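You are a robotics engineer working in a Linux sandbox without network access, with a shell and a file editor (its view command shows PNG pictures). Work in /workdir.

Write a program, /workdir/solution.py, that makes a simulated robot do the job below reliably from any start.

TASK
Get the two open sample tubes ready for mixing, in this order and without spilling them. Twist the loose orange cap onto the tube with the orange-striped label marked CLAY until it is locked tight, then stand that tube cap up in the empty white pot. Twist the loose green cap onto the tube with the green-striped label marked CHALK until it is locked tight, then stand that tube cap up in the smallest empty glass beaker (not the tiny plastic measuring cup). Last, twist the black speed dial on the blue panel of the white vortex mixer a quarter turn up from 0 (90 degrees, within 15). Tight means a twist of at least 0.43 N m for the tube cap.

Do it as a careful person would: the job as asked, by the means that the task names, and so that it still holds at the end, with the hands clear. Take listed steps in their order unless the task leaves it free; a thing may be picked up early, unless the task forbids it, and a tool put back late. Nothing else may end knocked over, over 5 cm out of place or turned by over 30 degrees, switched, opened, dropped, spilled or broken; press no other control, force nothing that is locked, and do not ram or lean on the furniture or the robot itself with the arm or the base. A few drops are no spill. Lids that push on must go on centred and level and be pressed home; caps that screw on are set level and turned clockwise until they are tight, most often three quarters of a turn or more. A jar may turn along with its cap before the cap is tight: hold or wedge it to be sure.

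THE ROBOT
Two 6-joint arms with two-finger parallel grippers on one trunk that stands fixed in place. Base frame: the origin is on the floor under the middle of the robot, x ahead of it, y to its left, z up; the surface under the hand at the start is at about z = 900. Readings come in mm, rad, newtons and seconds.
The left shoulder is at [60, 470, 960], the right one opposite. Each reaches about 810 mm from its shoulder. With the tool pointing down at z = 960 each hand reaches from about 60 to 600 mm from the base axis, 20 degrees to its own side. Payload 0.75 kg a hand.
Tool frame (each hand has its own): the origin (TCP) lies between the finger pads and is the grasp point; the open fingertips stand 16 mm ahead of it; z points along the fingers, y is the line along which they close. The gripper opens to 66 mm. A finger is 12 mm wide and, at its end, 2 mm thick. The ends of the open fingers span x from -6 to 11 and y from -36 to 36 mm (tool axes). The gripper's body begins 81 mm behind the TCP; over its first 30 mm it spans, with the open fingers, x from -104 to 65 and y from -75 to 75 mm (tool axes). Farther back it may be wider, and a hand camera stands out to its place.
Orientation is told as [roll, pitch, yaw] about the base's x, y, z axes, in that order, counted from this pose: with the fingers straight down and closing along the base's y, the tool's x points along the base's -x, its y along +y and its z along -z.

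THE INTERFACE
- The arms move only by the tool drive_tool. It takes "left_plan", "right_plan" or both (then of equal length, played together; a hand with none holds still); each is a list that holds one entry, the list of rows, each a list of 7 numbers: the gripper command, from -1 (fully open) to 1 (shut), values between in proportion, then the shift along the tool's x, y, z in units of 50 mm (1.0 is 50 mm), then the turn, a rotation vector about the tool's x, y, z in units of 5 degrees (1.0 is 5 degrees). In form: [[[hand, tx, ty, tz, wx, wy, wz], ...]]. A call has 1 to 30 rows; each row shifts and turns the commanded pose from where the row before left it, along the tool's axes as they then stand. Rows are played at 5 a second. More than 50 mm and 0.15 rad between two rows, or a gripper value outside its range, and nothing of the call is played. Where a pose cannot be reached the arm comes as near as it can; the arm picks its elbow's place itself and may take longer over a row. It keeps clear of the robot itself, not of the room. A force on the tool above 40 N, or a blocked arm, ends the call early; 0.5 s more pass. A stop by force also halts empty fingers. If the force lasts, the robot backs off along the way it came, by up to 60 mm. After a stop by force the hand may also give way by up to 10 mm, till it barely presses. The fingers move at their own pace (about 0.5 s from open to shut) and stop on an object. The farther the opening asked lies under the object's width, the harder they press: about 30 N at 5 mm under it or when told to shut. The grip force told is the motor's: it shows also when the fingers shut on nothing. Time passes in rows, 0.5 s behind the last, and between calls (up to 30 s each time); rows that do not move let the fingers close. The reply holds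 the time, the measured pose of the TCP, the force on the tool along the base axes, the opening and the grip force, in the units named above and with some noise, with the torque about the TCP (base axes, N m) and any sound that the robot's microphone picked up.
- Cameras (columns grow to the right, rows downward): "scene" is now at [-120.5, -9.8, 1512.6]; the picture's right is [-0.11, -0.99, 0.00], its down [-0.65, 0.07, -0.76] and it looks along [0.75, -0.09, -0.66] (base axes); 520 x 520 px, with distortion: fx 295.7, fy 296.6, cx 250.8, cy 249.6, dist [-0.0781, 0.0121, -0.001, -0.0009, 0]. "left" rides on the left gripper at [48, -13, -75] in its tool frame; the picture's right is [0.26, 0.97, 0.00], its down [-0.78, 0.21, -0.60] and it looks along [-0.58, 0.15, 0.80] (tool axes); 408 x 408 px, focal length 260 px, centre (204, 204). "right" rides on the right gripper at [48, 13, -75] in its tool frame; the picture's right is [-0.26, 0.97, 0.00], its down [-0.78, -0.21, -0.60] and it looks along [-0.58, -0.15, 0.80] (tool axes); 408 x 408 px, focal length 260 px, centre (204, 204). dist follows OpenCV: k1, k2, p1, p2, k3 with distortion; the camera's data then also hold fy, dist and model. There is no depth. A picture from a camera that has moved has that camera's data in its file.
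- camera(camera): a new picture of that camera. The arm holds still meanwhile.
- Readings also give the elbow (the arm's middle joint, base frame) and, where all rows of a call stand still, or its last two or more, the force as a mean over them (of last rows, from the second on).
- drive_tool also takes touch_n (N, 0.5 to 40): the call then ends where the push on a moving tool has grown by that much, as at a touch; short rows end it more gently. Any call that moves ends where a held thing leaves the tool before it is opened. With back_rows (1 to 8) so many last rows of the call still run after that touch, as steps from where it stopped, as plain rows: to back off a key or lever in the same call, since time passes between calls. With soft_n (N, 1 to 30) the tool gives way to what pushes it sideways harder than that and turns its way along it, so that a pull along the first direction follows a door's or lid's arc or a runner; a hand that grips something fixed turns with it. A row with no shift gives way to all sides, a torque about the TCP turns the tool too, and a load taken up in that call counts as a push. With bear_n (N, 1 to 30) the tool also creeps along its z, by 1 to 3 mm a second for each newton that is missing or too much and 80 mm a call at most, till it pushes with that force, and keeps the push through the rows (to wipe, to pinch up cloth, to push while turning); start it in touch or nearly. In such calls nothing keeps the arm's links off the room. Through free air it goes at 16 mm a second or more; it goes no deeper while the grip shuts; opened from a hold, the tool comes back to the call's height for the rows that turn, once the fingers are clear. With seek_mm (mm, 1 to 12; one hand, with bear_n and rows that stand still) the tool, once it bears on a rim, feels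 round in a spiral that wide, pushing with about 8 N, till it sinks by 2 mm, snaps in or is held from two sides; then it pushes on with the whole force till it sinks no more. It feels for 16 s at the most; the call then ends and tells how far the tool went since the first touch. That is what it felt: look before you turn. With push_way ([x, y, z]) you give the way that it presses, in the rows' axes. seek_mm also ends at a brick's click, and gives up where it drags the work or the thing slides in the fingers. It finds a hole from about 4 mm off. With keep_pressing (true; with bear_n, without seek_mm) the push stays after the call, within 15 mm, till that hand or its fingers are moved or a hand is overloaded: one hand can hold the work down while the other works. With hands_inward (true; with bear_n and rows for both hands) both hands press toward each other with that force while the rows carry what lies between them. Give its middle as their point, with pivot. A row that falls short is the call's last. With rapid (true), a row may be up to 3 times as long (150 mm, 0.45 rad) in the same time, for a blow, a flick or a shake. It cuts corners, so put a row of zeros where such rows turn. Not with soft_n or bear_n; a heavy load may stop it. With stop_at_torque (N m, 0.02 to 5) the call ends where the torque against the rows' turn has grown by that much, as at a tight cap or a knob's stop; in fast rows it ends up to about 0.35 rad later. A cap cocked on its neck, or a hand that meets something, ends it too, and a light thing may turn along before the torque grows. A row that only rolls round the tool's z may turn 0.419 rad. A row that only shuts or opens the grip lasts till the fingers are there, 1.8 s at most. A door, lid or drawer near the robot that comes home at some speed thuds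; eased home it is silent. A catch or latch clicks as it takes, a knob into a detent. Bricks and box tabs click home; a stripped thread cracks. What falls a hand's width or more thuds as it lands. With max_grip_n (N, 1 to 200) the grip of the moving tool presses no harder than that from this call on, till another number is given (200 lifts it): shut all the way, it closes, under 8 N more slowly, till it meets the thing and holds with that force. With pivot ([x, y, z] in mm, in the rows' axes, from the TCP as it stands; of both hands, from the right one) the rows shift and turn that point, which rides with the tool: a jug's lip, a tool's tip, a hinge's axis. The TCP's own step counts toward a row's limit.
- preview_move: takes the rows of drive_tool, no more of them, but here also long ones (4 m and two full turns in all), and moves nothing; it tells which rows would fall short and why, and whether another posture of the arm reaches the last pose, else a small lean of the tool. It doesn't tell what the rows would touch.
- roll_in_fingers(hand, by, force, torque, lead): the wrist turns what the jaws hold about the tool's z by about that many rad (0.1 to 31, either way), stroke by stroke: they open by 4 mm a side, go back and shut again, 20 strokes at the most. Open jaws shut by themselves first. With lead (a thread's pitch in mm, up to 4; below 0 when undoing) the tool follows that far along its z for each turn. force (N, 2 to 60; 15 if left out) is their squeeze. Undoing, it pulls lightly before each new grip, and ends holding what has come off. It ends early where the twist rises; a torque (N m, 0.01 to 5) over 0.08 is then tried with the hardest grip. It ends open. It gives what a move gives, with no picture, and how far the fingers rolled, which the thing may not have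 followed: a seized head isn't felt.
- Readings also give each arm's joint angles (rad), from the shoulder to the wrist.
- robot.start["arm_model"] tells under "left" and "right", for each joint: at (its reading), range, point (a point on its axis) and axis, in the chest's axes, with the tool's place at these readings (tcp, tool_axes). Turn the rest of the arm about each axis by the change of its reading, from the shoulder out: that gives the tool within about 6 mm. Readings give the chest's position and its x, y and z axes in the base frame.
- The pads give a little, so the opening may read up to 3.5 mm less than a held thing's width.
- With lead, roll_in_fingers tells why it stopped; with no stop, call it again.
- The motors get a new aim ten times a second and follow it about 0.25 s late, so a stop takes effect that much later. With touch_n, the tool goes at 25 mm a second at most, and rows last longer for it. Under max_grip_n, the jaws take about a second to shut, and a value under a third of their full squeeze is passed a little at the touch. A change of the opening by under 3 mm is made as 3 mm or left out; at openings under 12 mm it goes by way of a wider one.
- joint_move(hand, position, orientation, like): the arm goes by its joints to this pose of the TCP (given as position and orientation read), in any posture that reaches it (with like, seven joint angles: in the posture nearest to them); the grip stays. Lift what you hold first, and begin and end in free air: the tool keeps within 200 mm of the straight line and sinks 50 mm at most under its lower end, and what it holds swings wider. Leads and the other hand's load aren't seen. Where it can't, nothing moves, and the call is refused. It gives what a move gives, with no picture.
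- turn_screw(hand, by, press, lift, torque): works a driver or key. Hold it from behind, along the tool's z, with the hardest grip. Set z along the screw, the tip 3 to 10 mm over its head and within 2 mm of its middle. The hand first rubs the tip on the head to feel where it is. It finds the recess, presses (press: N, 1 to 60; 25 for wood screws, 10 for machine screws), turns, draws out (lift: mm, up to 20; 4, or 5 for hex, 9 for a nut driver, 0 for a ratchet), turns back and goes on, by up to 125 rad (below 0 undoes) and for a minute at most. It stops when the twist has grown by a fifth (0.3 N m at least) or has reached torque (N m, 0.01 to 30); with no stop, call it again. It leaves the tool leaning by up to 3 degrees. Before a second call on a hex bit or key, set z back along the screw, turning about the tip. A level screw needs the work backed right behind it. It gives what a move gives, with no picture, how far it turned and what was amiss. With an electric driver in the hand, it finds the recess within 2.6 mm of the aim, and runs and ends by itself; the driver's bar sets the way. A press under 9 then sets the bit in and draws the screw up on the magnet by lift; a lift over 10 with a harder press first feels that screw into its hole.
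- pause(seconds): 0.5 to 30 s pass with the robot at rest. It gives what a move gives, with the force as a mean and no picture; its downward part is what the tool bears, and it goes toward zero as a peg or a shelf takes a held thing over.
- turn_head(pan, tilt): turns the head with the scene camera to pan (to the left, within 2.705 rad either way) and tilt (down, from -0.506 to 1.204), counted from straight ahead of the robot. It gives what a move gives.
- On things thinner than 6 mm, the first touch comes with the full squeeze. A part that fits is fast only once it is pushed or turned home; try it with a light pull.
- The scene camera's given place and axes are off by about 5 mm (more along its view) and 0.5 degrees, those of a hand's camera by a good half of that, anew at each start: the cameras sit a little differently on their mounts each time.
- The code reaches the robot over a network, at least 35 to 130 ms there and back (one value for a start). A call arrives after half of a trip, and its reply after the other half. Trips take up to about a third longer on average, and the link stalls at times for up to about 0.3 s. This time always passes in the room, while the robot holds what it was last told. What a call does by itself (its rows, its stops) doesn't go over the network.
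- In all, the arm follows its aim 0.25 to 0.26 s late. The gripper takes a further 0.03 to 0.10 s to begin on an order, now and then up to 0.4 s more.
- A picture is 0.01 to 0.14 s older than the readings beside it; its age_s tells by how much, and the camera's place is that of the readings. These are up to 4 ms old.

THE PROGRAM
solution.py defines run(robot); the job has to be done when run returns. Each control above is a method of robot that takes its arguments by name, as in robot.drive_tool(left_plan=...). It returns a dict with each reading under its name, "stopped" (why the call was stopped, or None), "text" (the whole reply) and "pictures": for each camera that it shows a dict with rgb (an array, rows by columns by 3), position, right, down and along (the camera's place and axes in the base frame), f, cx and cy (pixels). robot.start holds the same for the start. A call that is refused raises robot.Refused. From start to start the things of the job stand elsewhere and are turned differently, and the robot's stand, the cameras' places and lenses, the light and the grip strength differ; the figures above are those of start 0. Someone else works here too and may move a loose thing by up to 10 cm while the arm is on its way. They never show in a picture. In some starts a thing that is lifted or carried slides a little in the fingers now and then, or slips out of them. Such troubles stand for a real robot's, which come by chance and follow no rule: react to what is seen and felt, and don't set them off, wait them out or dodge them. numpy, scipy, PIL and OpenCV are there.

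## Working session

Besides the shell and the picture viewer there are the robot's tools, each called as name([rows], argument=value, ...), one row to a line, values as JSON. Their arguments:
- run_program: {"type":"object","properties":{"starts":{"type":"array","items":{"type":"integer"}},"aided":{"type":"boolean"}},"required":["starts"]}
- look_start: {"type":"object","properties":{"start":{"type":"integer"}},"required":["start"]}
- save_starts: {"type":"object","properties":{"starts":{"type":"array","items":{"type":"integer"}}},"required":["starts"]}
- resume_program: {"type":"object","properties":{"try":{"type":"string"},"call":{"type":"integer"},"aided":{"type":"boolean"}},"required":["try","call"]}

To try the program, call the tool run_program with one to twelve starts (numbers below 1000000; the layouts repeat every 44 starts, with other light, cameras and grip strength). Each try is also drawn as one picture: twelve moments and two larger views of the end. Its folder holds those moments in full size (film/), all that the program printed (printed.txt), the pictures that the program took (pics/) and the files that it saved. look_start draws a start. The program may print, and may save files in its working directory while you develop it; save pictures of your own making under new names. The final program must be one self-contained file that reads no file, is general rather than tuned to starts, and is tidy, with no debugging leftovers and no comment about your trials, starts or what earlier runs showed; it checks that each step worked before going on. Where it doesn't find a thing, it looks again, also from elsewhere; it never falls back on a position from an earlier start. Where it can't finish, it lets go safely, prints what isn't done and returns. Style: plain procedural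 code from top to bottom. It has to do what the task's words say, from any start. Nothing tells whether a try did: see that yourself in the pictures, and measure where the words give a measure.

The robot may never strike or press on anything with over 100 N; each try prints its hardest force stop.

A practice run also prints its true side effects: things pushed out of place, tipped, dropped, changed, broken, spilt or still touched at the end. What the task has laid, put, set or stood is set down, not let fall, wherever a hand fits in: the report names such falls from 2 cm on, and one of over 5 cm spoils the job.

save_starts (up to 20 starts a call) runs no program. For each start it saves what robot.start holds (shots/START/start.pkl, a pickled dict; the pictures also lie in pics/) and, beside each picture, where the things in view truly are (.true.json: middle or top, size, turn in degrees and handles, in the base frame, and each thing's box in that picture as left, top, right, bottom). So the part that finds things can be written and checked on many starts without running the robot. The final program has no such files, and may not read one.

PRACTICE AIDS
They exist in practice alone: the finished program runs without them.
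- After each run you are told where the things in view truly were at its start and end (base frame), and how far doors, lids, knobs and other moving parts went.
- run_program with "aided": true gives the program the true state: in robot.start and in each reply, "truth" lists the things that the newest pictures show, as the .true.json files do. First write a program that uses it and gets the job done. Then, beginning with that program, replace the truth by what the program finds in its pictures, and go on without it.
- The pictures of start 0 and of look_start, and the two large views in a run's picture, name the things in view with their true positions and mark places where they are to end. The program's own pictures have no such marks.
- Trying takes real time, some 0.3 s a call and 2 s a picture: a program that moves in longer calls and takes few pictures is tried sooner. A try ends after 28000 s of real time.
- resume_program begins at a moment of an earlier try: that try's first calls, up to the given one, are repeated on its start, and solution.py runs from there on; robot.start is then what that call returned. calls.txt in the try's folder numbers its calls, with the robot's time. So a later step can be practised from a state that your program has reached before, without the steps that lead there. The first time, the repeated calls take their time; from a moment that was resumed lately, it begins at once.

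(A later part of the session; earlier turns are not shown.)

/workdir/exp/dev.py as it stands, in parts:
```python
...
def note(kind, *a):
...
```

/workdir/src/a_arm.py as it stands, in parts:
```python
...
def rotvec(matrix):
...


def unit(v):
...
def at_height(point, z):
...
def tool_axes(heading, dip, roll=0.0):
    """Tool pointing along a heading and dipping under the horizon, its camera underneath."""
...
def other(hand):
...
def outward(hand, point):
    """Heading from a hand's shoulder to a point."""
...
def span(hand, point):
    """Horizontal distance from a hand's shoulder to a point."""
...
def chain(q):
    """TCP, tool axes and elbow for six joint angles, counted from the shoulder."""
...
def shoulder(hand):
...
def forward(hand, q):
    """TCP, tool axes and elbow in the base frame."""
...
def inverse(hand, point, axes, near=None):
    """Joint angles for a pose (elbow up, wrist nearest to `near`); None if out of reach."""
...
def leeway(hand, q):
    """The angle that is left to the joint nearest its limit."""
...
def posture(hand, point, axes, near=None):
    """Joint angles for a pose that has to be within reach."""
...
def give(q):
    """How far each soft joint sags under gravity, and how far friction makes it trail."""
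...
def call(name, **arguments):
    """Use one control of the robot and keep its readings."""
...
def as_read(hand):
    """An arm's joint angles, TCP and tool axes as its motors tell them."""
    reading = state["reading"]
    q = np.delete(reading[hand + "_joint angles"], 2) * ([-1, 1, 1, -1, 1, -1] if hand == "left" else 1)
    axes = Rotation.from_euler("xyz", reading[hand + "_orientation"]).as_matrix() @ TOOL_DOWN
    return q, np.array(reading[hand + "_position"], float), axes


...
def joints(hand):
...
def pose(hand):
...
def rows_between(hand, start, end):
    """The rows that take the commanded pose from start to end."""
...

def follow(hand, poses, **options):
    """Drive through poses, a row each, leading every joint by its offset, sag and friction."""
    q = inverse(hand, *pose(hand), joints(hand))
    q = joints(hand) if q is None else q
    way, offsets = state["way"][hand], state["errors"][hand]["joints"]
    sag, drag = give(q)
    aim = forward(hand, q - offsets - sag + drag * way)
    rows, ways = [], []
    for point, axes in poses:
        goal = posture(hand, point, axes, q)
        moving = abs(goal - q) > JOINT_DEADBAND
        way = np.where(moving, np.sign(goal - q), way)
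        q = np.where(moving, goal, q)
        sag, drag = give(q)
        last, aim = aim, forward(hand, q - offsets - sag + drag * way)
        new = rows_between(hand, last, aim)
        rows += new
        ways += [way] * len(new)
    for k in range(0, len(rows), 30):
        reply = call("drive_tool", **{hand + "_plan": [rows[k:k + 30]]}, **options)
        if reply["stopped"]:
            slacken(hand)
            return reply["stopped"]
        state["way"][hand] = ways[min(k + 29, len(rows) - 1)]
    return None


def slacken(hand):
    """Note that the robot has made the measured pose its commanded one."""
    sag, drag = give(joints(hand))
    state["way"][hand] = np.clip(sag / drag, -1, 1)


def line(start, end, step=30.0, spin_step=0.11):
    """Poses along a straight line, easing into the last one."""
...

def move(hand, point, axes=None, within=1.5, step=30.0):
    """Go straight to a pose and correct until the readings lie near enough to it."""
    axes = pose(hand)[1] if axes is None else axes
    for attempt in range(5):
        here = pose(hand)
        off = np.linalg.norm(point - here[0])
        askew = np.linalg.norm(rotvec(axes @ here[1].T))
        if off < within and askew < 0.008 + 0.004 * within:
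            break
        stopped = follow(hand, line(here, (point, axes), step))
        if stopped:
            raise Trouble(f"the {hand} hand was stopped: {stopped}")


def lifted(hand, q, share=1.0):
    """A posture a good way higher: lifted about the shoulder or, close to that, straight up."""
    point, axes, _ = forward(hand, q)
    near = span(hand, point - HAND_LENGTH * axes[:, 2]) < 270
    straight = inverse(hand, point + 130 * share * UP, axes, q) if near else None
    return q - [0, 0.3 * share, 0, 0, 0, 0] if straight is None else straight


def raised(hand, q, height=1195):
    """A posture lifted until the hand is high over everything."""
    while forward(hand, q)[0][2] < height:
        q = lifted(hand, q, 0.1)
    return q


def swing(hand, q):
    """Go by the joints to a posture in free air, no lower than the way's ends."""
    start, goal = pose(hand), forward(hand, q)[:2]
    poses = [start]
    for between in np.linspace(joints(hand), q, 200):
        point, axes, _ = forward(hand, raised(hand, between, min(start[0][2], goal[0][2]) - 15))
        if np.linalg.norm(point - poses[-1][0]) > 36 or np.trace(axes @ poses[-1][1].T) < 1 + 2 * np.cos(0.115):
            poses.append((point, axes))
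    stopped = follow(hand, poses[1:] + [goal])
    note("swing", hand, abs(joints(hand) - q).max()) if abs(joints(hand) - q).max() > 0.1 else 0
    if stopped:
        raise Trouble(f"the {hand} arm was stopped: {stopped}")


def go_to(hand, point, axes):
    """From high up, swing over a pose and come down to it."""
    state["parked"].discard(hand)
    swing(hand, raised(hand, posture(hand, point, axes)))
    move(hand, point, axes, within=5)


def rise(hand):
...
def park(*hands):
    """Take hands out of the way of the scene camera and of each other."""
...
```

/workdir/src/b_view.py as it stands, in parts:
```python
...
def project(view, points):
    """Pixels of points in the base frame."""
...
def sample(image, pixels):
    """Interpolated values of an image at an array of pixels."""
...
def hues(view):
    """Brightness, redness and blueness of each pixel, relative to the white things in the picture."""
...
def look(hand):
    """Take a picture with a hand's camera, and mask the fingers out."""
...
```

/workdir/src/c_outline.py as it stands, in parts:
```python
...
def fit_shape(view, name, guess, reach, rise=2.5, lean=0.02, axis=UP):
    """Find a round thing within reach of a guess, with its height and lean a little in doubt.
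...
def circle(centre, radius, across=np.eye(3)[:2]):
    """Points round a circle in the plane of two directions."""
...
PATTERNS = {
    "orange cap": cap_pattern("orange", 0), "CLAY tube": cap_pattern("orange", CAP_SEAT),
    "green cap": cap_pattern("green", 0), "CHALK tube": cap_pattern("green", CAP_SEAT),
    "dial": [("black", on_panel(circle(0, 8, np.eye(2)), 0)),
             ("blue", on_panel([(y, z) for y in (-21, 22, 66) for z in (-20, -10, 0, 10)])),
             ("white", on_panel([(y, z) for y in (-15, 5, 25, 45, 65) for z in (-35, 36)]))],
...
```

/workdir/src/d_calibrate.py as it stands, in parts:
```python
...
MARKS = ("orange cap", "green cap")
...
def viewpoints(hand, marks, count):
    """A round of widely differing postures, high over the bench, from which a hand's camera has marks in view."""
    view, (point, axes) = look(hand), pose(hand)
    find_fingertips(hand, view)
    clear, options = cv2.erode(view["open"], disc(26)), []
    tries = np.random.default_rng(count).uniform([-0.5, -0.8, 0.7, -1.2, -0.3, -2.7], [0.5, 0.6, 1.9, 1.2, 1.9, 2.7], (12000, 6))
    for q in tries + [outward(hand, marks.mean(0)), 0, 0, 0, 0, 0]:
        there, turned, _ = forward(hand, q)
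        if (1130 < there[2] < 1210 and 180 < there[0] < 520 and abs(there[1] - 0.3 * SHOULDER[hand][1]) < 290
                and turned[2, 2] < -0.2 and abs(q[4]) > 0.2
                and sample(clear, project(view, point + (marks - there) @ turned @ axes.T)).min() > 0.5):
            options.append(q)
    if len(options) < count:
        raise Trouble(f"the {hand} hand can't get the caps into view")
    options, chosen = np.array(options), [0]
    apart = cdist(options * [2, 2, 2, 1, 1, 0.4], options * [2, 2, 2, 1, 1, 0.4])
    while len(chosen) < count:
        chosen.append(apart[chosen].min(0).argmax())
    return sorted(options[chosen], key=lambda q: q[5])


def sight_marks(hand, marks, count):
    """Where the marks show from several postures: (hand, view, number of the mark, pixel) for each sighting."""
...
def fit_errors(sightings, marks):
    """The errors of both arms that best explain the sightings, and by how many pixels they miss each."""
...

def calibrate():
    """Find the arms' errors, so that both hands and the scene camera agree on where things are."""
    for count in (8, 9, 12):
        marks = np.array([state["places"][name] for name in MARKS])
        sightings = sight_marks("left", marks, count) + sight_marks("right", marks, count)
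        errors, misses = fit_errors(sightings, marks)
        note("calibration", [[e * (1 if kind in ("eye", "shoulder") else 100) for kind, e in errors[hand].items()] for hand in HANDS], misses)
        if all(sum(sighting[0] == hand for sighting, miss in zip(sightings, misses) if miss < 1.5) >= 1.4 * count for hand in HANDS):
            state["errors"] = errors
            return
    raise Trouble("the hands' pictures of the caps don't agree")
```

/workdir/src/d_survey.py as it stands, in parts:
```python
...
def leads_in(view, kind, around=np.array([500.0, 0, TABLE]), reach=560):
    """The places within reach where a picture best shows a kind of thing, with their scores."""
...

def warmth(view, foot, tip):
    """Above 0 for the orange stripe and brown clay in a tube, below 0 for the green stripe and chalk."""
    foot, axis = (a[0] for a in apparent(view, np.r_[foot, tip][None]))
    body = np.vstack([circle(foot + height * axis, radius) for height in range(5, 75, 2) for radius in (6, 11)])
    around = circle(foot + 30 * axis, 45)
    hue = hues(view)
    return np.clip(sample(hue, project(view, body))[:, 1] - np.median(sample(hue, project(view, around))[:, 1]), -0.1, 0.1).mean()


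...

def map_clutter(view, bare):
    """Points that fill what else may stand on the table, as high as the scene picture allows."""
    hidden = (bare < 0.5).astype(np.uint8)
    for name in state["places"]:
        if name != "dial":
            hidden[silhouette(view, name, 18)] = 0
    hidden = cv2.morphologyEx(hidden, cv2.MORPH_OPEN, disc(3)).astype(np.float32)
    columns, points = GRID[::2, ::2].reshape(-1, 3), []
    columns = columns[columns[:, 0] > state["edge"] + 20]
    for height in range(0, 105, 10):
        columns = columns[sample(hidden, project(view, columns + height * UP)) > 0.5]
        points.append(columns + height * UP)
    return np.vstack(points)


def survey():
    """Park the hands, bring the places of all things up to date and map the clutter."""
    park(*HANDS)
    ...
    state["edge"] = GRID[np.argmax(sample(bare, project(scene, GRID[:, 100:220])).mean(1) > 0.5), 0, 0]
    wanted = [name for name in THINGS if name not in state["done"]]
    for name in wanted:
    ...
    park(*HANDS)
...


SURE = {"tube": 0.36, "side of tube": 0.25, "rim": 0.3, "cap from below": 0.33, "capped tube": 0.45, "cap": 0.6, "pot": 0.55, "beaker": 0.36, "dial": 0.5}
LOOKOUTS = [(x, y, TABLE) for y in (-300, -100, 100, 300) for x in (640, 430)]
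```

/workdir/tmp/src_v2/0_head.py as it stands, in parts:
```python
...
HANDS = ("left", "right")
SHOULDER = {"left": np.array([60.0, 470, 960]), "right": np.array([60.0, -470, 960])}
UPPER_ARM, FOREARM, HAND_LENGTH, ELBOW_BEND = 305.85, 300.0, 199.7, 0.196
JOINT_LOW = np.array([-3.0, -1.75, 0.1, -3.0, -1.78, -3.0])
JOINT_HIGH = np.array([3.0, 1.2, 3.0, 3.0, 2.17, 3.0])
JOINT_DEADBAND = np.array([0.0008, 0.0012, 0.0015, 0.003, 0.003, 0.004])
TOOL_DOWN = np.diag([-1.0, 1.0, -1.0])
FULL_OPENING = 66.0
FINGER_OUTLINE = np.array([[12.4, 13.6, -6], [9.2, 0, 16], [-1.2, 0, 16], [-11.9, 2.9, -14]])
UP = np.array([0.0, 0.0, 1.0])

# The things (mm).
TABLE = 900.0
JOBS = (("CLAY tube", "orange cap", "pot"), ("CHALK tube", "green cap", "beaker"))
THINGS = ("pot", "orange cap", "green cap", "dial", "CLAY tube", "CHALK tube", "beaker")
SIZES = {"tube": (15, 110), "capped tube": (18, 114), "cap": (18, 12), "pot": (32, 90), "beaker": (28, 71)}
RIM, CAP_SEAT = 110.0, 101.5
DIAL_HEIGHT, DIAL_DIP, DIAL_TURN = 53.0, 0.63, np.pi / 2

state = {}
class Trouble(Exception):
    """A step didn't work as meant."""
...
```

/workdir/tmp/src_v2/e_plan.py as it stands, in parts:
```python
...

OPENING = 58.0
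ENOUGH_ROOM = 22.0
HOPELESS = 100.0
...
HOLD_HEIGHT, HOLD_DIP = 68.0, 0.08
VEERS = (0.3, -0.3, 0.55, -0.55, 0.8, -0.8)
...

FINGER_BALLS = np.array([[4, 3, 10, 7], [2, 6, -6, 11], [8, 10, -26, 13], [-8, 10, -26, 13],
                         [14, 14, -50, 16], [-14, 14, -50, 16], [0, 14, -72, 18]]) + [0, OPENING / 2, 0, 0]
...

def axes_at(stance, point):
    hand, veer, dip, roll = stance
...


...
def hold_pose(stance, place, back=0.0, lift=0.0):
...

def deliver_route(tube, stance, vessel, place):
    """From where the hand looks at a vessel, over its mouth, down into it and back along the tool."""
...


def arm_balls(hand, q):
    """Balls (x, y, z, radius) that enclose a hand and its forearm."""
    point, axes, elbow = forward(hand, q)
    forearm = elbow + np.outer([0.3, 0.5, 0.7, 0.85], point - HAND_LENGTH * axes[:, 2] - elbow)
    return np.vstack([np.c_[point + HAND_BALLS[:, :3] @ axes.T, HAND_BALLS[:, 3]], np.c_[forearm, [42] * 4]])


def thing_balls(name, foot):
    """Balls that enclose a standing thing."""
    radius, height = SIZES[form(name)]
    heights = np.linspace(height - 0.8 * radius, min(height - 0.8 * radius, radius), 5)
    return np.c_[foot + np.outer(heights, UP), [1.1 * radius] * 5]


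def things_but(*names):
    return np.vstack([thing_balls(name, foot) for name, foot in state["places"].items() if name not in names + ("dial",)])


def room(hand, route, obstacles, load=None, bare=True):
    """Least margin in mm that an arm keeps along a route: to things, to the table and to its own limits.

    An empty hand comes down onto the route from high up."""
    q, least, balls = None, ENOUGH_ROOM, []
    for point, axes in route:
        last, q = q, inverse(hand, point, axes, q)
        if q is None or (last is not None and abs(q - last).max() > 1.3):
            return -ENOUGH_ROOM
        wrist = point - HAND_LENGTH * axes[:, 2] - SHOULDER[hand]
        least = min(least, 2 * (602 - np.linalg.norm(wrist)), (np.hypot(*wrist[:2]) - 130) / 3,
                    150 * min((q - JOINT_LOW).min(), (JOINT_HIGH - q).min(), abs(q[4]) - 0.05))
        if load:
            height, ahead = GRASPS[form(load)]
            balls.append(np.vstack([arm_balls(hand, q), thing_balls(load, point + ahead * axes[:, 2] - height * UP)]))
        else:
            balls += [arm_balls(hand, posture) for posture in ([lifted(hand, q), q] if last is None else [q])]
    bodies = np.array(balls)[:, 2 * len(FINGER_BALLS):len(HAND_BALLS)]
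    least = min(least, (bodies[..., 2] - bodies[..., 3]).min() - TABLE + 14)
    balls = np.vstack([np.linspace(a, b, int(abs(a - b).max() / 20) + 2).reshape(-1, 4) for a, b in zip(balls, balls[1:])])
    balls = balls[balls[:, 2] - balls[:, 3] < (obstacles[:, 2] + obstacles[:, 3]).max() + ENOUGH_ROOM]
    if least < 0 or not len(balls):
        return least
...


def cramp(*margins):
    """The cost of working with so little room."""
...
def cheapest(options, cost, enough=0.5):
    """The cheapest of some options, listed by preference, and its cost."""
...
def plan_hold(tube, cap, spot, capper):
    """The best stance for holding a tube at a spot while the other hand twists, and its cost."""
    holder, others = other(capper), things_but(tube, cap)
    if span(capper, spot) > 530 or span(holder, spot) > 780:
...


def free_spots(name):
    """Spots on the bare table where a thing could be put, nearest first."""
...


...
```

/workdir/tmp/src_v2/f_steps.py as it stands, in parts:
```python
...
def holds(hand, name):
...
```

```bash
cd /workdir && python3 - <<'EOF'
p='/workdir/src/a_arm.py'; s=open(p).read()
a=s.index('def follow(hand, poses, **options):'); b=s.index('def slacken(hand):')
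s=s[:a]+'''def present(hand):
    """The posture that matches an arm's pose, which is read more finely than its joints."""
    q = inverse(hand, *pose(hand), joints(hand))
    return joints(hand) if q is None or abs(q - joints(hand)).max() > 0.02 else q


def drive(hand, postures, **options):
    """Drive through postures, a row each, leading every joint by its error, sag and friction; gives why it stopped."""
    def command(q, way):
        sag, drag = give(q)
        return chain(q - state["errors"][hand]["joints"] - sag + drag * way)

    q, way = present(hand), state["way"][hand]
    aim, rows, ways = command(q, way), [], []
    for goal in postures:
        moving = abs(goal - q) > JOINT_DEADBAND
        q, way = np.where(moving, goal, q), np.where(moving, np.sign(goal - q), way)
        last, aim = aim, command(q, way)
        rows += rows_between(hand, last, aim)
        ways += [way] * (len(rows) - len(ways))
    for k in range(0, len(rows), 30):
        reply = call("drive_tool", **{hand + "_plan": [rows[k:k + 30]]}, **options)
        if reply["stopped"]:
            slacken(hand)
            return reply["stopped"]
        state["way"][hand] = ways[min(k + 29, len(rows) - 1)]
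    return None


def follow(hand, poses, **options):
    """Drive through poses; gives why it stopped."""
    postures = [joints(hand)]
    for point, axes in poses:
        postures.append(posture(hand, point, axes, postures[-1]))
    return drive(hand, postures[1:], **options)


'''+s[b:]
a=s.index('def move(hand, point'); b=s.index('def lifted(')
s=s[:a]+'''def move(hand, point, axes=None, within=1.5, step=30.0):
    """Go straight to a pose and correct until the readings lie near enough to it."""
    axes = pose(hand)[1] if axes is None else axes
    for attempt in range(5):
        here = pose(hand)
        off = np.linalg.norm(point - here[0])
        askew = np.linalg.norm(rotvec(axes @ here[1].T))
        if off < within and askew < 0.008 + 0.004 * within:
            return
        stopped = follow(hand, line(here, (point, axes), step))
        # In a stretched arm the joints' friction alone can read as a force that stops it.
        if stopped and (attempt or joints(hand)[2] > 0.8):
            raise Trouble(f"the {hand} hand was stopped: {stopped}")
    if np.linalg.norm(point - pose(hand)[0]) > within + 6:
        raise Trouble(f"the {hand} hand doesn't get to {np.round(point)}")


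'''+s[b:]
a=s.index('def raised(hand, q'); b=s.index('def go_to(')
s=s[:a]+'''def arm_balls(hand, q):
    """Balls (x, y, z, radius) that enclose a hand and its forearm."""
    point, axes, elbow = forward(hand, q)
    forearm = elbow + np.outer([0.3, 0.5, 0.7, 0.85], point - HAND_LENGTH * axes[:, 2] - elbow)
    return np.vstack([np.c_[point + HAND_BALLS[:, :3] @ axes.T, HAND_BALLS[:, 3]], np.c_[forearm, [42] * 4]])


def lowest(hand, q):
    """The height of a hand's lowest part."""
    point, axes, _ = forward(hand, q)
    return point[2] + (HAND_BALLS[:, :3] @ axes[2] - HAND_BALLS[:, 3]).min()


def raised(hand, q, height=OVERHEAD):
    """A posture lifted until the hand is high over everything."""
    while lowest(hand, q) < height:
        q = lifted(hand, q, 0.1)
    return q


def swing(hand, q):
    """Go by the joints to a posture in free air, no lower than the way's ends."""
    state["parked"].discard(hand)
    postures, floor = [joints(hand)], min(lowest(hand, joints(hand)), lowest(hand, q)) - 12
    for between in np.linspace(joints(hand), q, 200):
        between = raised(hand, between, floor)
        (point, axes, _), (last_point, last_axes, _) = chain(between), chain(postures[-1])
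        if np.linalg.norm(point - last_point) > 36 or np.trace(axes @ last_axes.T) < 1 + 2 * np.cos(0.115):
            postures.append(between)
    stopped = drive(hand, postures[1:] + [q])
    if stopped or abs(joints(hand) - q).max() > 0.25:
        note("swing", hand, stopped, joints(hand), q)
        reposture(hand, q)


def reposture(hand, q):
    """Leave it to the robot to bring an arm into a posture in free air."""
    read = q - state["errors"][hand]["joints"]
    point, axes, _ = chain(read)
    reply = call("joint_move", hand=hand, position=(point + SHOULDER[hand]).tolist(),
                 orientation=Rotation.from_matrix(axes @ TOOL_DOWN).as_euler("xyz").tolist(),
                 like=np.insert(read * JOINT_SENSE[hand], 2, 0).tolist())
    slacken(hand)
    if reply["stopped"]:
        raise Trouble(f"the {hand} arm was stopped: {reply['stopped']}")


'''+s[b:]
s=s.replace('''    state["parked"].discard(hand)
    swing(hand, raised(hand, posture(hand, point, axes)))''','''    swing(hand, raised(hand, posture(hand, point, axes)))''')
s=s.replace('''* ([-1, 1, 1, -1, 1, -1] if hand == "left" else 1)''','''* JOINT_SENSE[hand]''')
open(p,'w').write(s)

p='/workdir/src/0_head.py'; s=open(p).read()
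s=s.replace('''JOINT_DEADBAND =''','''JOINT_SENSE = {"left": np.array([-1, 1, 1, -1, 1, -1]), "right": np.ones(6)}
JOINT_DEADBAND =''')
s=s.replace('''FULL_OPENING = 66.0
''','''FULL_OPENING, OPENING = 66.0, 58.0
''')
s=s.replace('''UP = np.array([0.0, 0.0, 1.0])
''','''UP = np.array([0.0, 0.0, 1.0])

# Balls (x, y, z, radius) that enclose an open hand, in its own axes.
FINGER_BALLS = np.array([[4, 3, 10, 7], [2, 6, -6, 11], [8, 10, -26, 13], [-8, 10, -26, 13],
                         [14, 14, -50, 16], [-14, 14, -50, 16], [0, 14, -72, 18]]) + [0, OPENING / 2, 0, 0]
BODY_BALLS = np.vstack([[[0, y, -95, 20] for y in range(-60, 61, 24)], [[0, 0, z, 42] for z in (-140, -172, -205)],
                        [[51, 13, -87, 17], [51, -13, -87, 17], [-55, 0, -126, 23], [-92, 0, -126, 23]]])
HAND_BALLS = np.vstack([BODY_BALLS, FINGER_BALLS, FINGER_BALLS * [1, -1, 1, 1], [[0, 0, z, 12] for z in (-5, -30, -55)]])
''')
s=s.replace('TABLE = 900.0\n','TABLE, OVERHEAD = 900.0, 1130.0\n')
open(p,'w').write(s)

p='/workdir/src/d_calibrate.py'; s=open(p).read()
s=s.replace('''        if (1130 < there[2] < 1210 and 180 < there[0] < 520 and abs(there[1] - 0.3 * SHOULDER[hand][1]) < 290
                and turned[2, 2] < -0.2 and abs(q[4]) > 0.2
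''','''        if (there[2] < 1210 and 180 < there[0] < 520 and abs(there[1] - 0.3 * SHOULDER[hand][1]) < 290
                and turned[2, 2] < -0.2 and q[4] > 0.2 and lowest(hand, q) > OVERHEAD - 35
''')
s=s.replace('[-0.5, -0.8, 0.7, -1.2, -0.3, -2.7]','[-0.5, -0.8, 0.75, -1.2, 0.2, -2.7]').replace(' and q[4] > 0.2','')
s=s.replace('''        state["parked"].discard(hand)
        swing(hand, q)''','''        swing(hand, q)''')
a=s.index('def calibrate():')
s=s[:a]+'''def calibrate():
    """Find the arms' errors, so that both hands and the scene camera agree on where things are."""
    for count in (8, 9, 12):
        state["places"].clear()
        survey(MARKS)
        marks = np.array([state["places"][name] for name in MARKS])
        sightings = sight_marks("left", marks, count) + sight_marks("right", marks, count)
        errors, misses = fit_errors(sightings, marks)
        note("calibration", [[e * (1 if kind in ("eye", "shoulder") else 100) for kind, e in errors[hand].items()] for hand in HANDS], misses)
        if all(sum(sighting[0] == hand for sighting, miss in zip(sightings, misses) if miss < 1.5) >= 1.4 * count for hand in HANDS):
            state["errors"] = errors
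            return
    raise Trouble("the hands' pictures of the caps don't agree")
'''
open(p,'w').write(s)

p='/workdir/src/d_survey.py'; s=open(p).read()
a=s.index('def warmth('); b=s.index('def map_clutter(')
s=s[:a]+'''def warmth(view, foot):
    """Greater for the orange stripe and brown clay in a tube than for the green stripe and white chalk."""
    red_over_blue = hues(view) @ np.float32([0, 1, -1])
    body = np.vstack([circle(foot + height * UP, radius) for height in range(2, 84, 2) for radius in (6, 11)])
    around = np.median(sample(red_over_blue, project(view, circle(foot + 30 * UP, 45))))
    return np.clip(sample(red_over_blue, project(view, body)) - around, -0.1, 0.3).mean()


def inspect(place, side=1):
    """A slanting picture of a place on the table, from the nearer hand and from one side or the other."""
    hand = min(HANDS, key=lambda h: span(h, place))
    veer = side * (0.3 if hand == "left" else -0.3)
    if span(hand, place) > 520 or (side < 0 and span(hand, place) > 450):
        axes = tool_axes(outward(hand, place) + veer, 0.6, np.pi)
        point = at_height(place, 1125) - max(165, span(hand, place) - 560) * unit(at_height(axes[:, 2], 0))
    else:
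        axes = tool_axes(outward(hand, place), np.pi / 2, 0 if side > 0 else 0.8)
        point = at_height(place, 1125) + np.clip(span(hand, place) - 200, 40, 130) * axes[:, 0]
    park(other(hand))
    go_to(hand, point, axes)
    view = look(hand)
    rise(hand)
    return view


def confirm(kind, lead, side):
    """Look closely at a lead; gives the thing's place and warmth, or None if it is something else."""
    view = inspect(lead, side)
    if kind in PATTERNS:
        score, foot = (leads_in(view, kind, lead, 45) or [(0, lead)])[0]
    else:
        score, foot, _ = fit_shape(view, kind, lead, 26)
    lid = np.median(sample(hues(view), project(view, circle(foot + 100 * UP, 8))), 0)[1:]
    note("confirm", kind, score, foot, warmth(view, foot), lid)
    if score < SURE.get(kind, 0.4) or (kind == "tube" and np.linalg.norm(lid) > 0.25):
        return None
    return at_height(foot, TABLE), warmth(view, foot)


def find(kind, missing, scene):
    """Find the missing things of a kind: follow up the scene picture's leads, then search the bench."""
    def count_near(place, places):
        return sum(np.linalg.norm(place - each) < 32 for each in places)

    found, tried, taken = [], [], list(state["places"].values())
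    for lookout in [None] + LOOKOUTS:
        if len(found) == len(missing):
            break
        view = scene if lookout is None else inspect(np.array(lookout))
        for score, lead in leads_in(view, kind)[:5]:
            if len(found) == len(missing) or score < 0.27 or count_near(lead, taken) or count_near(lead, tried) > 1:
                continue
            note("lead", kind, score, lead)
            if kind.endswith("cap") and score > 0.6:
                thing = fit_shape(view, "cap", lead, 6, rise=0.3, lean=0.003)[1], 0
            else:
                thing = confirm(kind, lead, -1 if count_near(lead, tried) else 1)
            tried.append(lead)
            if thing and not count_near(thing[0], taken):
                found.append(thing)
                taken.append(thing[0])
    if len(found) < len(missing):
        raise Trouble("can't find the " + " and the ".join(missing))
    for name, (place, _) in zip(missing, sorted(found, key=lambda thing: -thing[1])):
        state["places"][name] = place


'''+s[b:]
s=s.replace('''def survey():
    """Park the hands, bring the places of all things up to date and map the clutter."""''','''def survey(names=THINGS):
    """Park the hands, bring the places of things up to date and map the clutter."""''')
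s=s.replace('wanted = [name for name in THINGS if','wanted = [name for name in names if')
open(p,'w').write(s)

p='/workdir/src/e_plan.py'; s=open(p).read()
s=s.replace('OPENING = 58.0\n','')
a=s.index('FINGER_BALLS = '); b=s.index('def axes_at(')
s=s[:a].rstrip('\n')+'\n\n\n'+s[b:]
a=s.index('def arm_balls('); b=s.index('def thing_balls(')
s=s[:a]+s[b:]
s=s.replace('''        wrist = point - HAND_LENGTH * axes[:, 2] - SHOULDER[hand]
        least = min(least, 2 * (602 - np.linalg.norm(wrist)), (np.hypot(*wrist[:2]) - 130) / 3,
                    150 * min((q - JOINT_LOW).min(), (JOINT_HIGH - q).min(), abs(q[4]) - 0.05))
''','''        wrist = point - HAND_LENGTH * axes[:, 2] - shoulder(hand)
        wrist_bend = np.sign(q[4]) * (q[4] - np.array([0, state["errors"][hand]["joints"][4]]))
        least = min(least, 1.7 * (598 - np.linalg.norm(wrist)), (np.hypot(*wrist[:2]) - 130) / 3,
                    150 * min(leeway(hand, q), wrist_bend.min() - 0.05))
''')
s=s.replace('[:, 2 * len(FINGER_BALLS):len(HAND_BALLS)]','[:, :len(BODY_BALLS)]')
s=s.replace('''def deliver_route(''','''def watch_pose(hand, place):
    """The pose from which a hand sees a tube past the cap that it holds."""
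    axes = tool_axes(outward(hand, place), 1.1)
    return at_height(place, 1110) - 75 * unit(at_height(axes[:, 2], 0)), axes


def deliver_route(''')
a=s.index('    holder, others = other(capper), things_but(tube, cap)'); b=s.index('def free_spots(')
s=s[:a]+'''    holder, others, watching = other(capper), things_but(tube, cap), inverse(capper, *watch_pose(capper, spot))
    if span(capper, spot) > 530 or span(holder, spot) > 780 or watching is None:
        return None, np.inf
    twisting = min(room(capper, [(spot + height * UP, axes_at((capper, 0, np.pi / 2, roll), spot)) for height in (150, 116)], others)
                   for roll in (-1.6, -0.8, 0, 0.8))
    others = np.vstack([others, arm_balls(capper, watching)])
    return cheapest([(holder, veer, HOLD_DIP, 0.0) for veer in (0.0,) + VEERS],
                    lambda stance: cramp(twisting, room(holder, [hold_pose(stance, spot, 65, 12), hold_pose(stance, spot, -14)], others)))


'''+s[b:]
open(p,'w').write(s)
EOF
cat tools/evalplan.py; grep -n "picture" runs/028_start42/dbg.txt | head; ls runs/028_start42/dbg | wc -l
```

```text
import sys;sys.path.insert(0,'/workdir/tools')
from scenemean import *
np.set_printoptions(precision=0)
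SC={s%44:p for s,p in scenes()}
def setup(s):
    l=layout(s); P=lambda q:np.r_[q,900.]
    # clutter from a pictured layout, shifted with the bench
    r=s if s in SC else 2; lr=layout(r); v=S.view_of(SC[r]); bare=S.bare_table(v)
    pl=lambda l:{'pot':P(l['pot']),'beaker':P(l['beaker']),'CLAY tube':P(l['tubes'][0]),'CHALK tube':P(l['tubes'][1]),'orange cap':P(l['orange']),'green cap':P(l['green']),'dial':P(l['dial'])}
    S.state.update(places=pl(lr),capped=set(),done=set()); S.state['edge']=S.GRID[np.argmax(S.sample(bare,S.project(v,S.GRID[:,100:220])).mean(1)>.5),0,0]
    d=np.r_[l['shift']-lr['shift'],0]; S.state['clutter']=S.cKDTree(S.map_clutter(v,bare)+d); S.state['edge']+=d[0]; S.state['places']=pl(l)
def one(s):
    setup(s); out=f'{s:2d}'; t=time.time(); PL=S.state['places']; costs=[]
    S.note=lambda k,b,*a:costs.append(b[0])
    for tube,cap,ves in S.JOBS:
        try:
            out+=' || '
            for it in range(4):
                errand,hold,fetch=S.plan_capping(tube,cap)
                if errand: n,st,spot=errand; out+=f'{n.split()[1][0].upper()}{np.linalg.norm(spot-PL[n]):.0f}({costs[-1]:.0f}) '; PL[n]=spot
                else: out+=f'{hold[0][0]}{hold[1]} {PL[tube][0]:.0f},{PL[tube][1]:.0f}({costs[-1]:.0f}) '; break
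            del PL[cap]; S.state['capped'].add(tube); here=PL[tube]; 
            try: er,a,lf,b=S.plan_delivery(tube,ves); out+=f'D{"!!" if er else ""} {a[0][0]} {b[2]} {lf}({costs[-1]:.0f})'
            finally: PL[tube]=PL[ves]+[0,0,7]
        except S.Trouble as e: out+=str(e)[9:22]
    try: out+=' || dial %s(%.0f)'%(' '.join(str(x)[:4] for x in (lambda a,b:(*a,b))(*S.plan_dial(np.pi/2))),costs[-1])
    except S.Trouble as e: out+=str(e)
    return out+' %.0fs'%(time.time()-t)
if __name__=='__main__': print('\n'.join(Pool(2).map(one,list(map(int,sys.argv[1:])) or range(44),1)))
93:165/288 picture#35 
96:172/296 picture#36 
138:253/441 picture#53 
141:259/447 picture#54 
58
```

```bash
cd /workdir && sed -n '60,100p' runs/028_start42/dbg.txt | cut -c1-170; python3 tools/mont.py tmp/a.png 1 4 - runs/028_start42/dbg/{33,34,35,36,51,52,53,54}.png
```

```text
102/182 grip orange cap right 34.20
107/195 measure#23 side of tube  0.57 [392.5,-170.7,904.7] [0.009,-0.088] [381.,-182.5,903.]
109/197 measure#24 side of tube  0.56 [394.9,-176.4,906.5] [0.035,-0.05] [392.5,-170.7,904.7]
113/202 grip CLAY tube 23.20
117/205 measure#25 rim  0.58 [395.1,-172.8,904.8] [0.042,-0.008] [394.9,-176.4,906.5]
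118/205 measure#26 cap from below  0.52 [391.8,-175.6,1027.3] [-0.002,-0.046] [395.4,-171.1,1023.5]
118/205 offset [-1.2,-4.5,13.] [379.4,-184.9,1041.8] 34.20
120/208 measure#27 cap from below  0.59 [392.4,-172.4,1024.1] [0.002,-0.039] [394.3,-171.,1023.2]
120/208 offset [-1.1,-1.1,9.7] [379.5,-180.2,1037.6] 34.20
122/211 measure#28 cap from below  0.63 [393.5,-173.1,1018.7] [0.02,-0.044] [395.1,-171.7,1017.4]
122/211 offset [-0.,-1.1,4.2] [380.3,-179.6,1030.8] 34.20
124/213 measure#29 cap from below  0.61 [393.9,-173.5,1018.4] [0.033,-0.039] [395.6,-171.7,1018.]
124/213 offset [0.2,-1.,3.8] [380.5,-179.1,1030.1] 34.20
125/216 sunk [1.6,-1.1,-7.] [381.9,-179.2,1019.3]
126/216 reply drive_tool stopped in row 24 (right hand): the torque grew by the amount asked; the commanded pose is stopped in row 24 (right hand): the torque grew by the
126/223 run stopped in row 24 (right hand): the torque grew by the amount asked; the commanded pose is 1.62 -0.38 [382.1,-181.2,1016.9] 34.20
130/226 deep 20.10
131/228 tight 1.71 0.44 34.20 20.10 [382.1,-181.,1016.9]
132/229 tight 1.78 0.52 34.20 20.10 [382.4,-180.7,1016.6]
133/230 tight 1.82 0.59 34.20 20.10 [382.4,-180.5,1016.6]
144/257 STEP stand_in (CLAY tube pot)
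146/257 same pot 1.00
146/257 same green cap 1.00
146/257 same CHALK tube 1.00
146/257 same beaker 1.00
146/257 survey#30 pot[597.,-68.] green[349.,118.] dial[597.,208.] CHALK[405.,172.] beake[565.,90.] CLAY [381.,-182.]
146/257 plan (0.42 None (right -0.55 0.62 3.14) 106 (right -0.30 0.62 3.14))
146/257 stances None ((right -0.55 0.62 3.14) 106 (right -0.30 0.62 3.14))
149/266 measure#31 pot  0.80 [586.1,-57.6,909.] [0.027,0.039] [597.,-67.5,903.]
151/268 measure#32 pot  0.81 [583.3,-60.2,911.6] [0.011,0.071] [586.1,-57.6,909.]
155/274 measure#33 capped tube  0.80 [383.9,-163.5,906.1] [0.011,0.027] [381.,-182.5,903.]
157/277 measure#34 capped tube  0.92 [380.2,-165.5,904.7] [0.014,0.032] [383.9,-163.5,906.1]
160/282 grip CLAY tube right 32.30
165/288 picture#35 
166/290 down [-0.1,0.9,-11.2]
169/294 down [0.2,-0.3,-6.2]
172/296 picture#36 
175/305 STEP screw_on (CHALK tube green cap)
177/305 same green cap 1.00
177/305 same CHALK tube 1.00
177/305 same beaker 1.00
```

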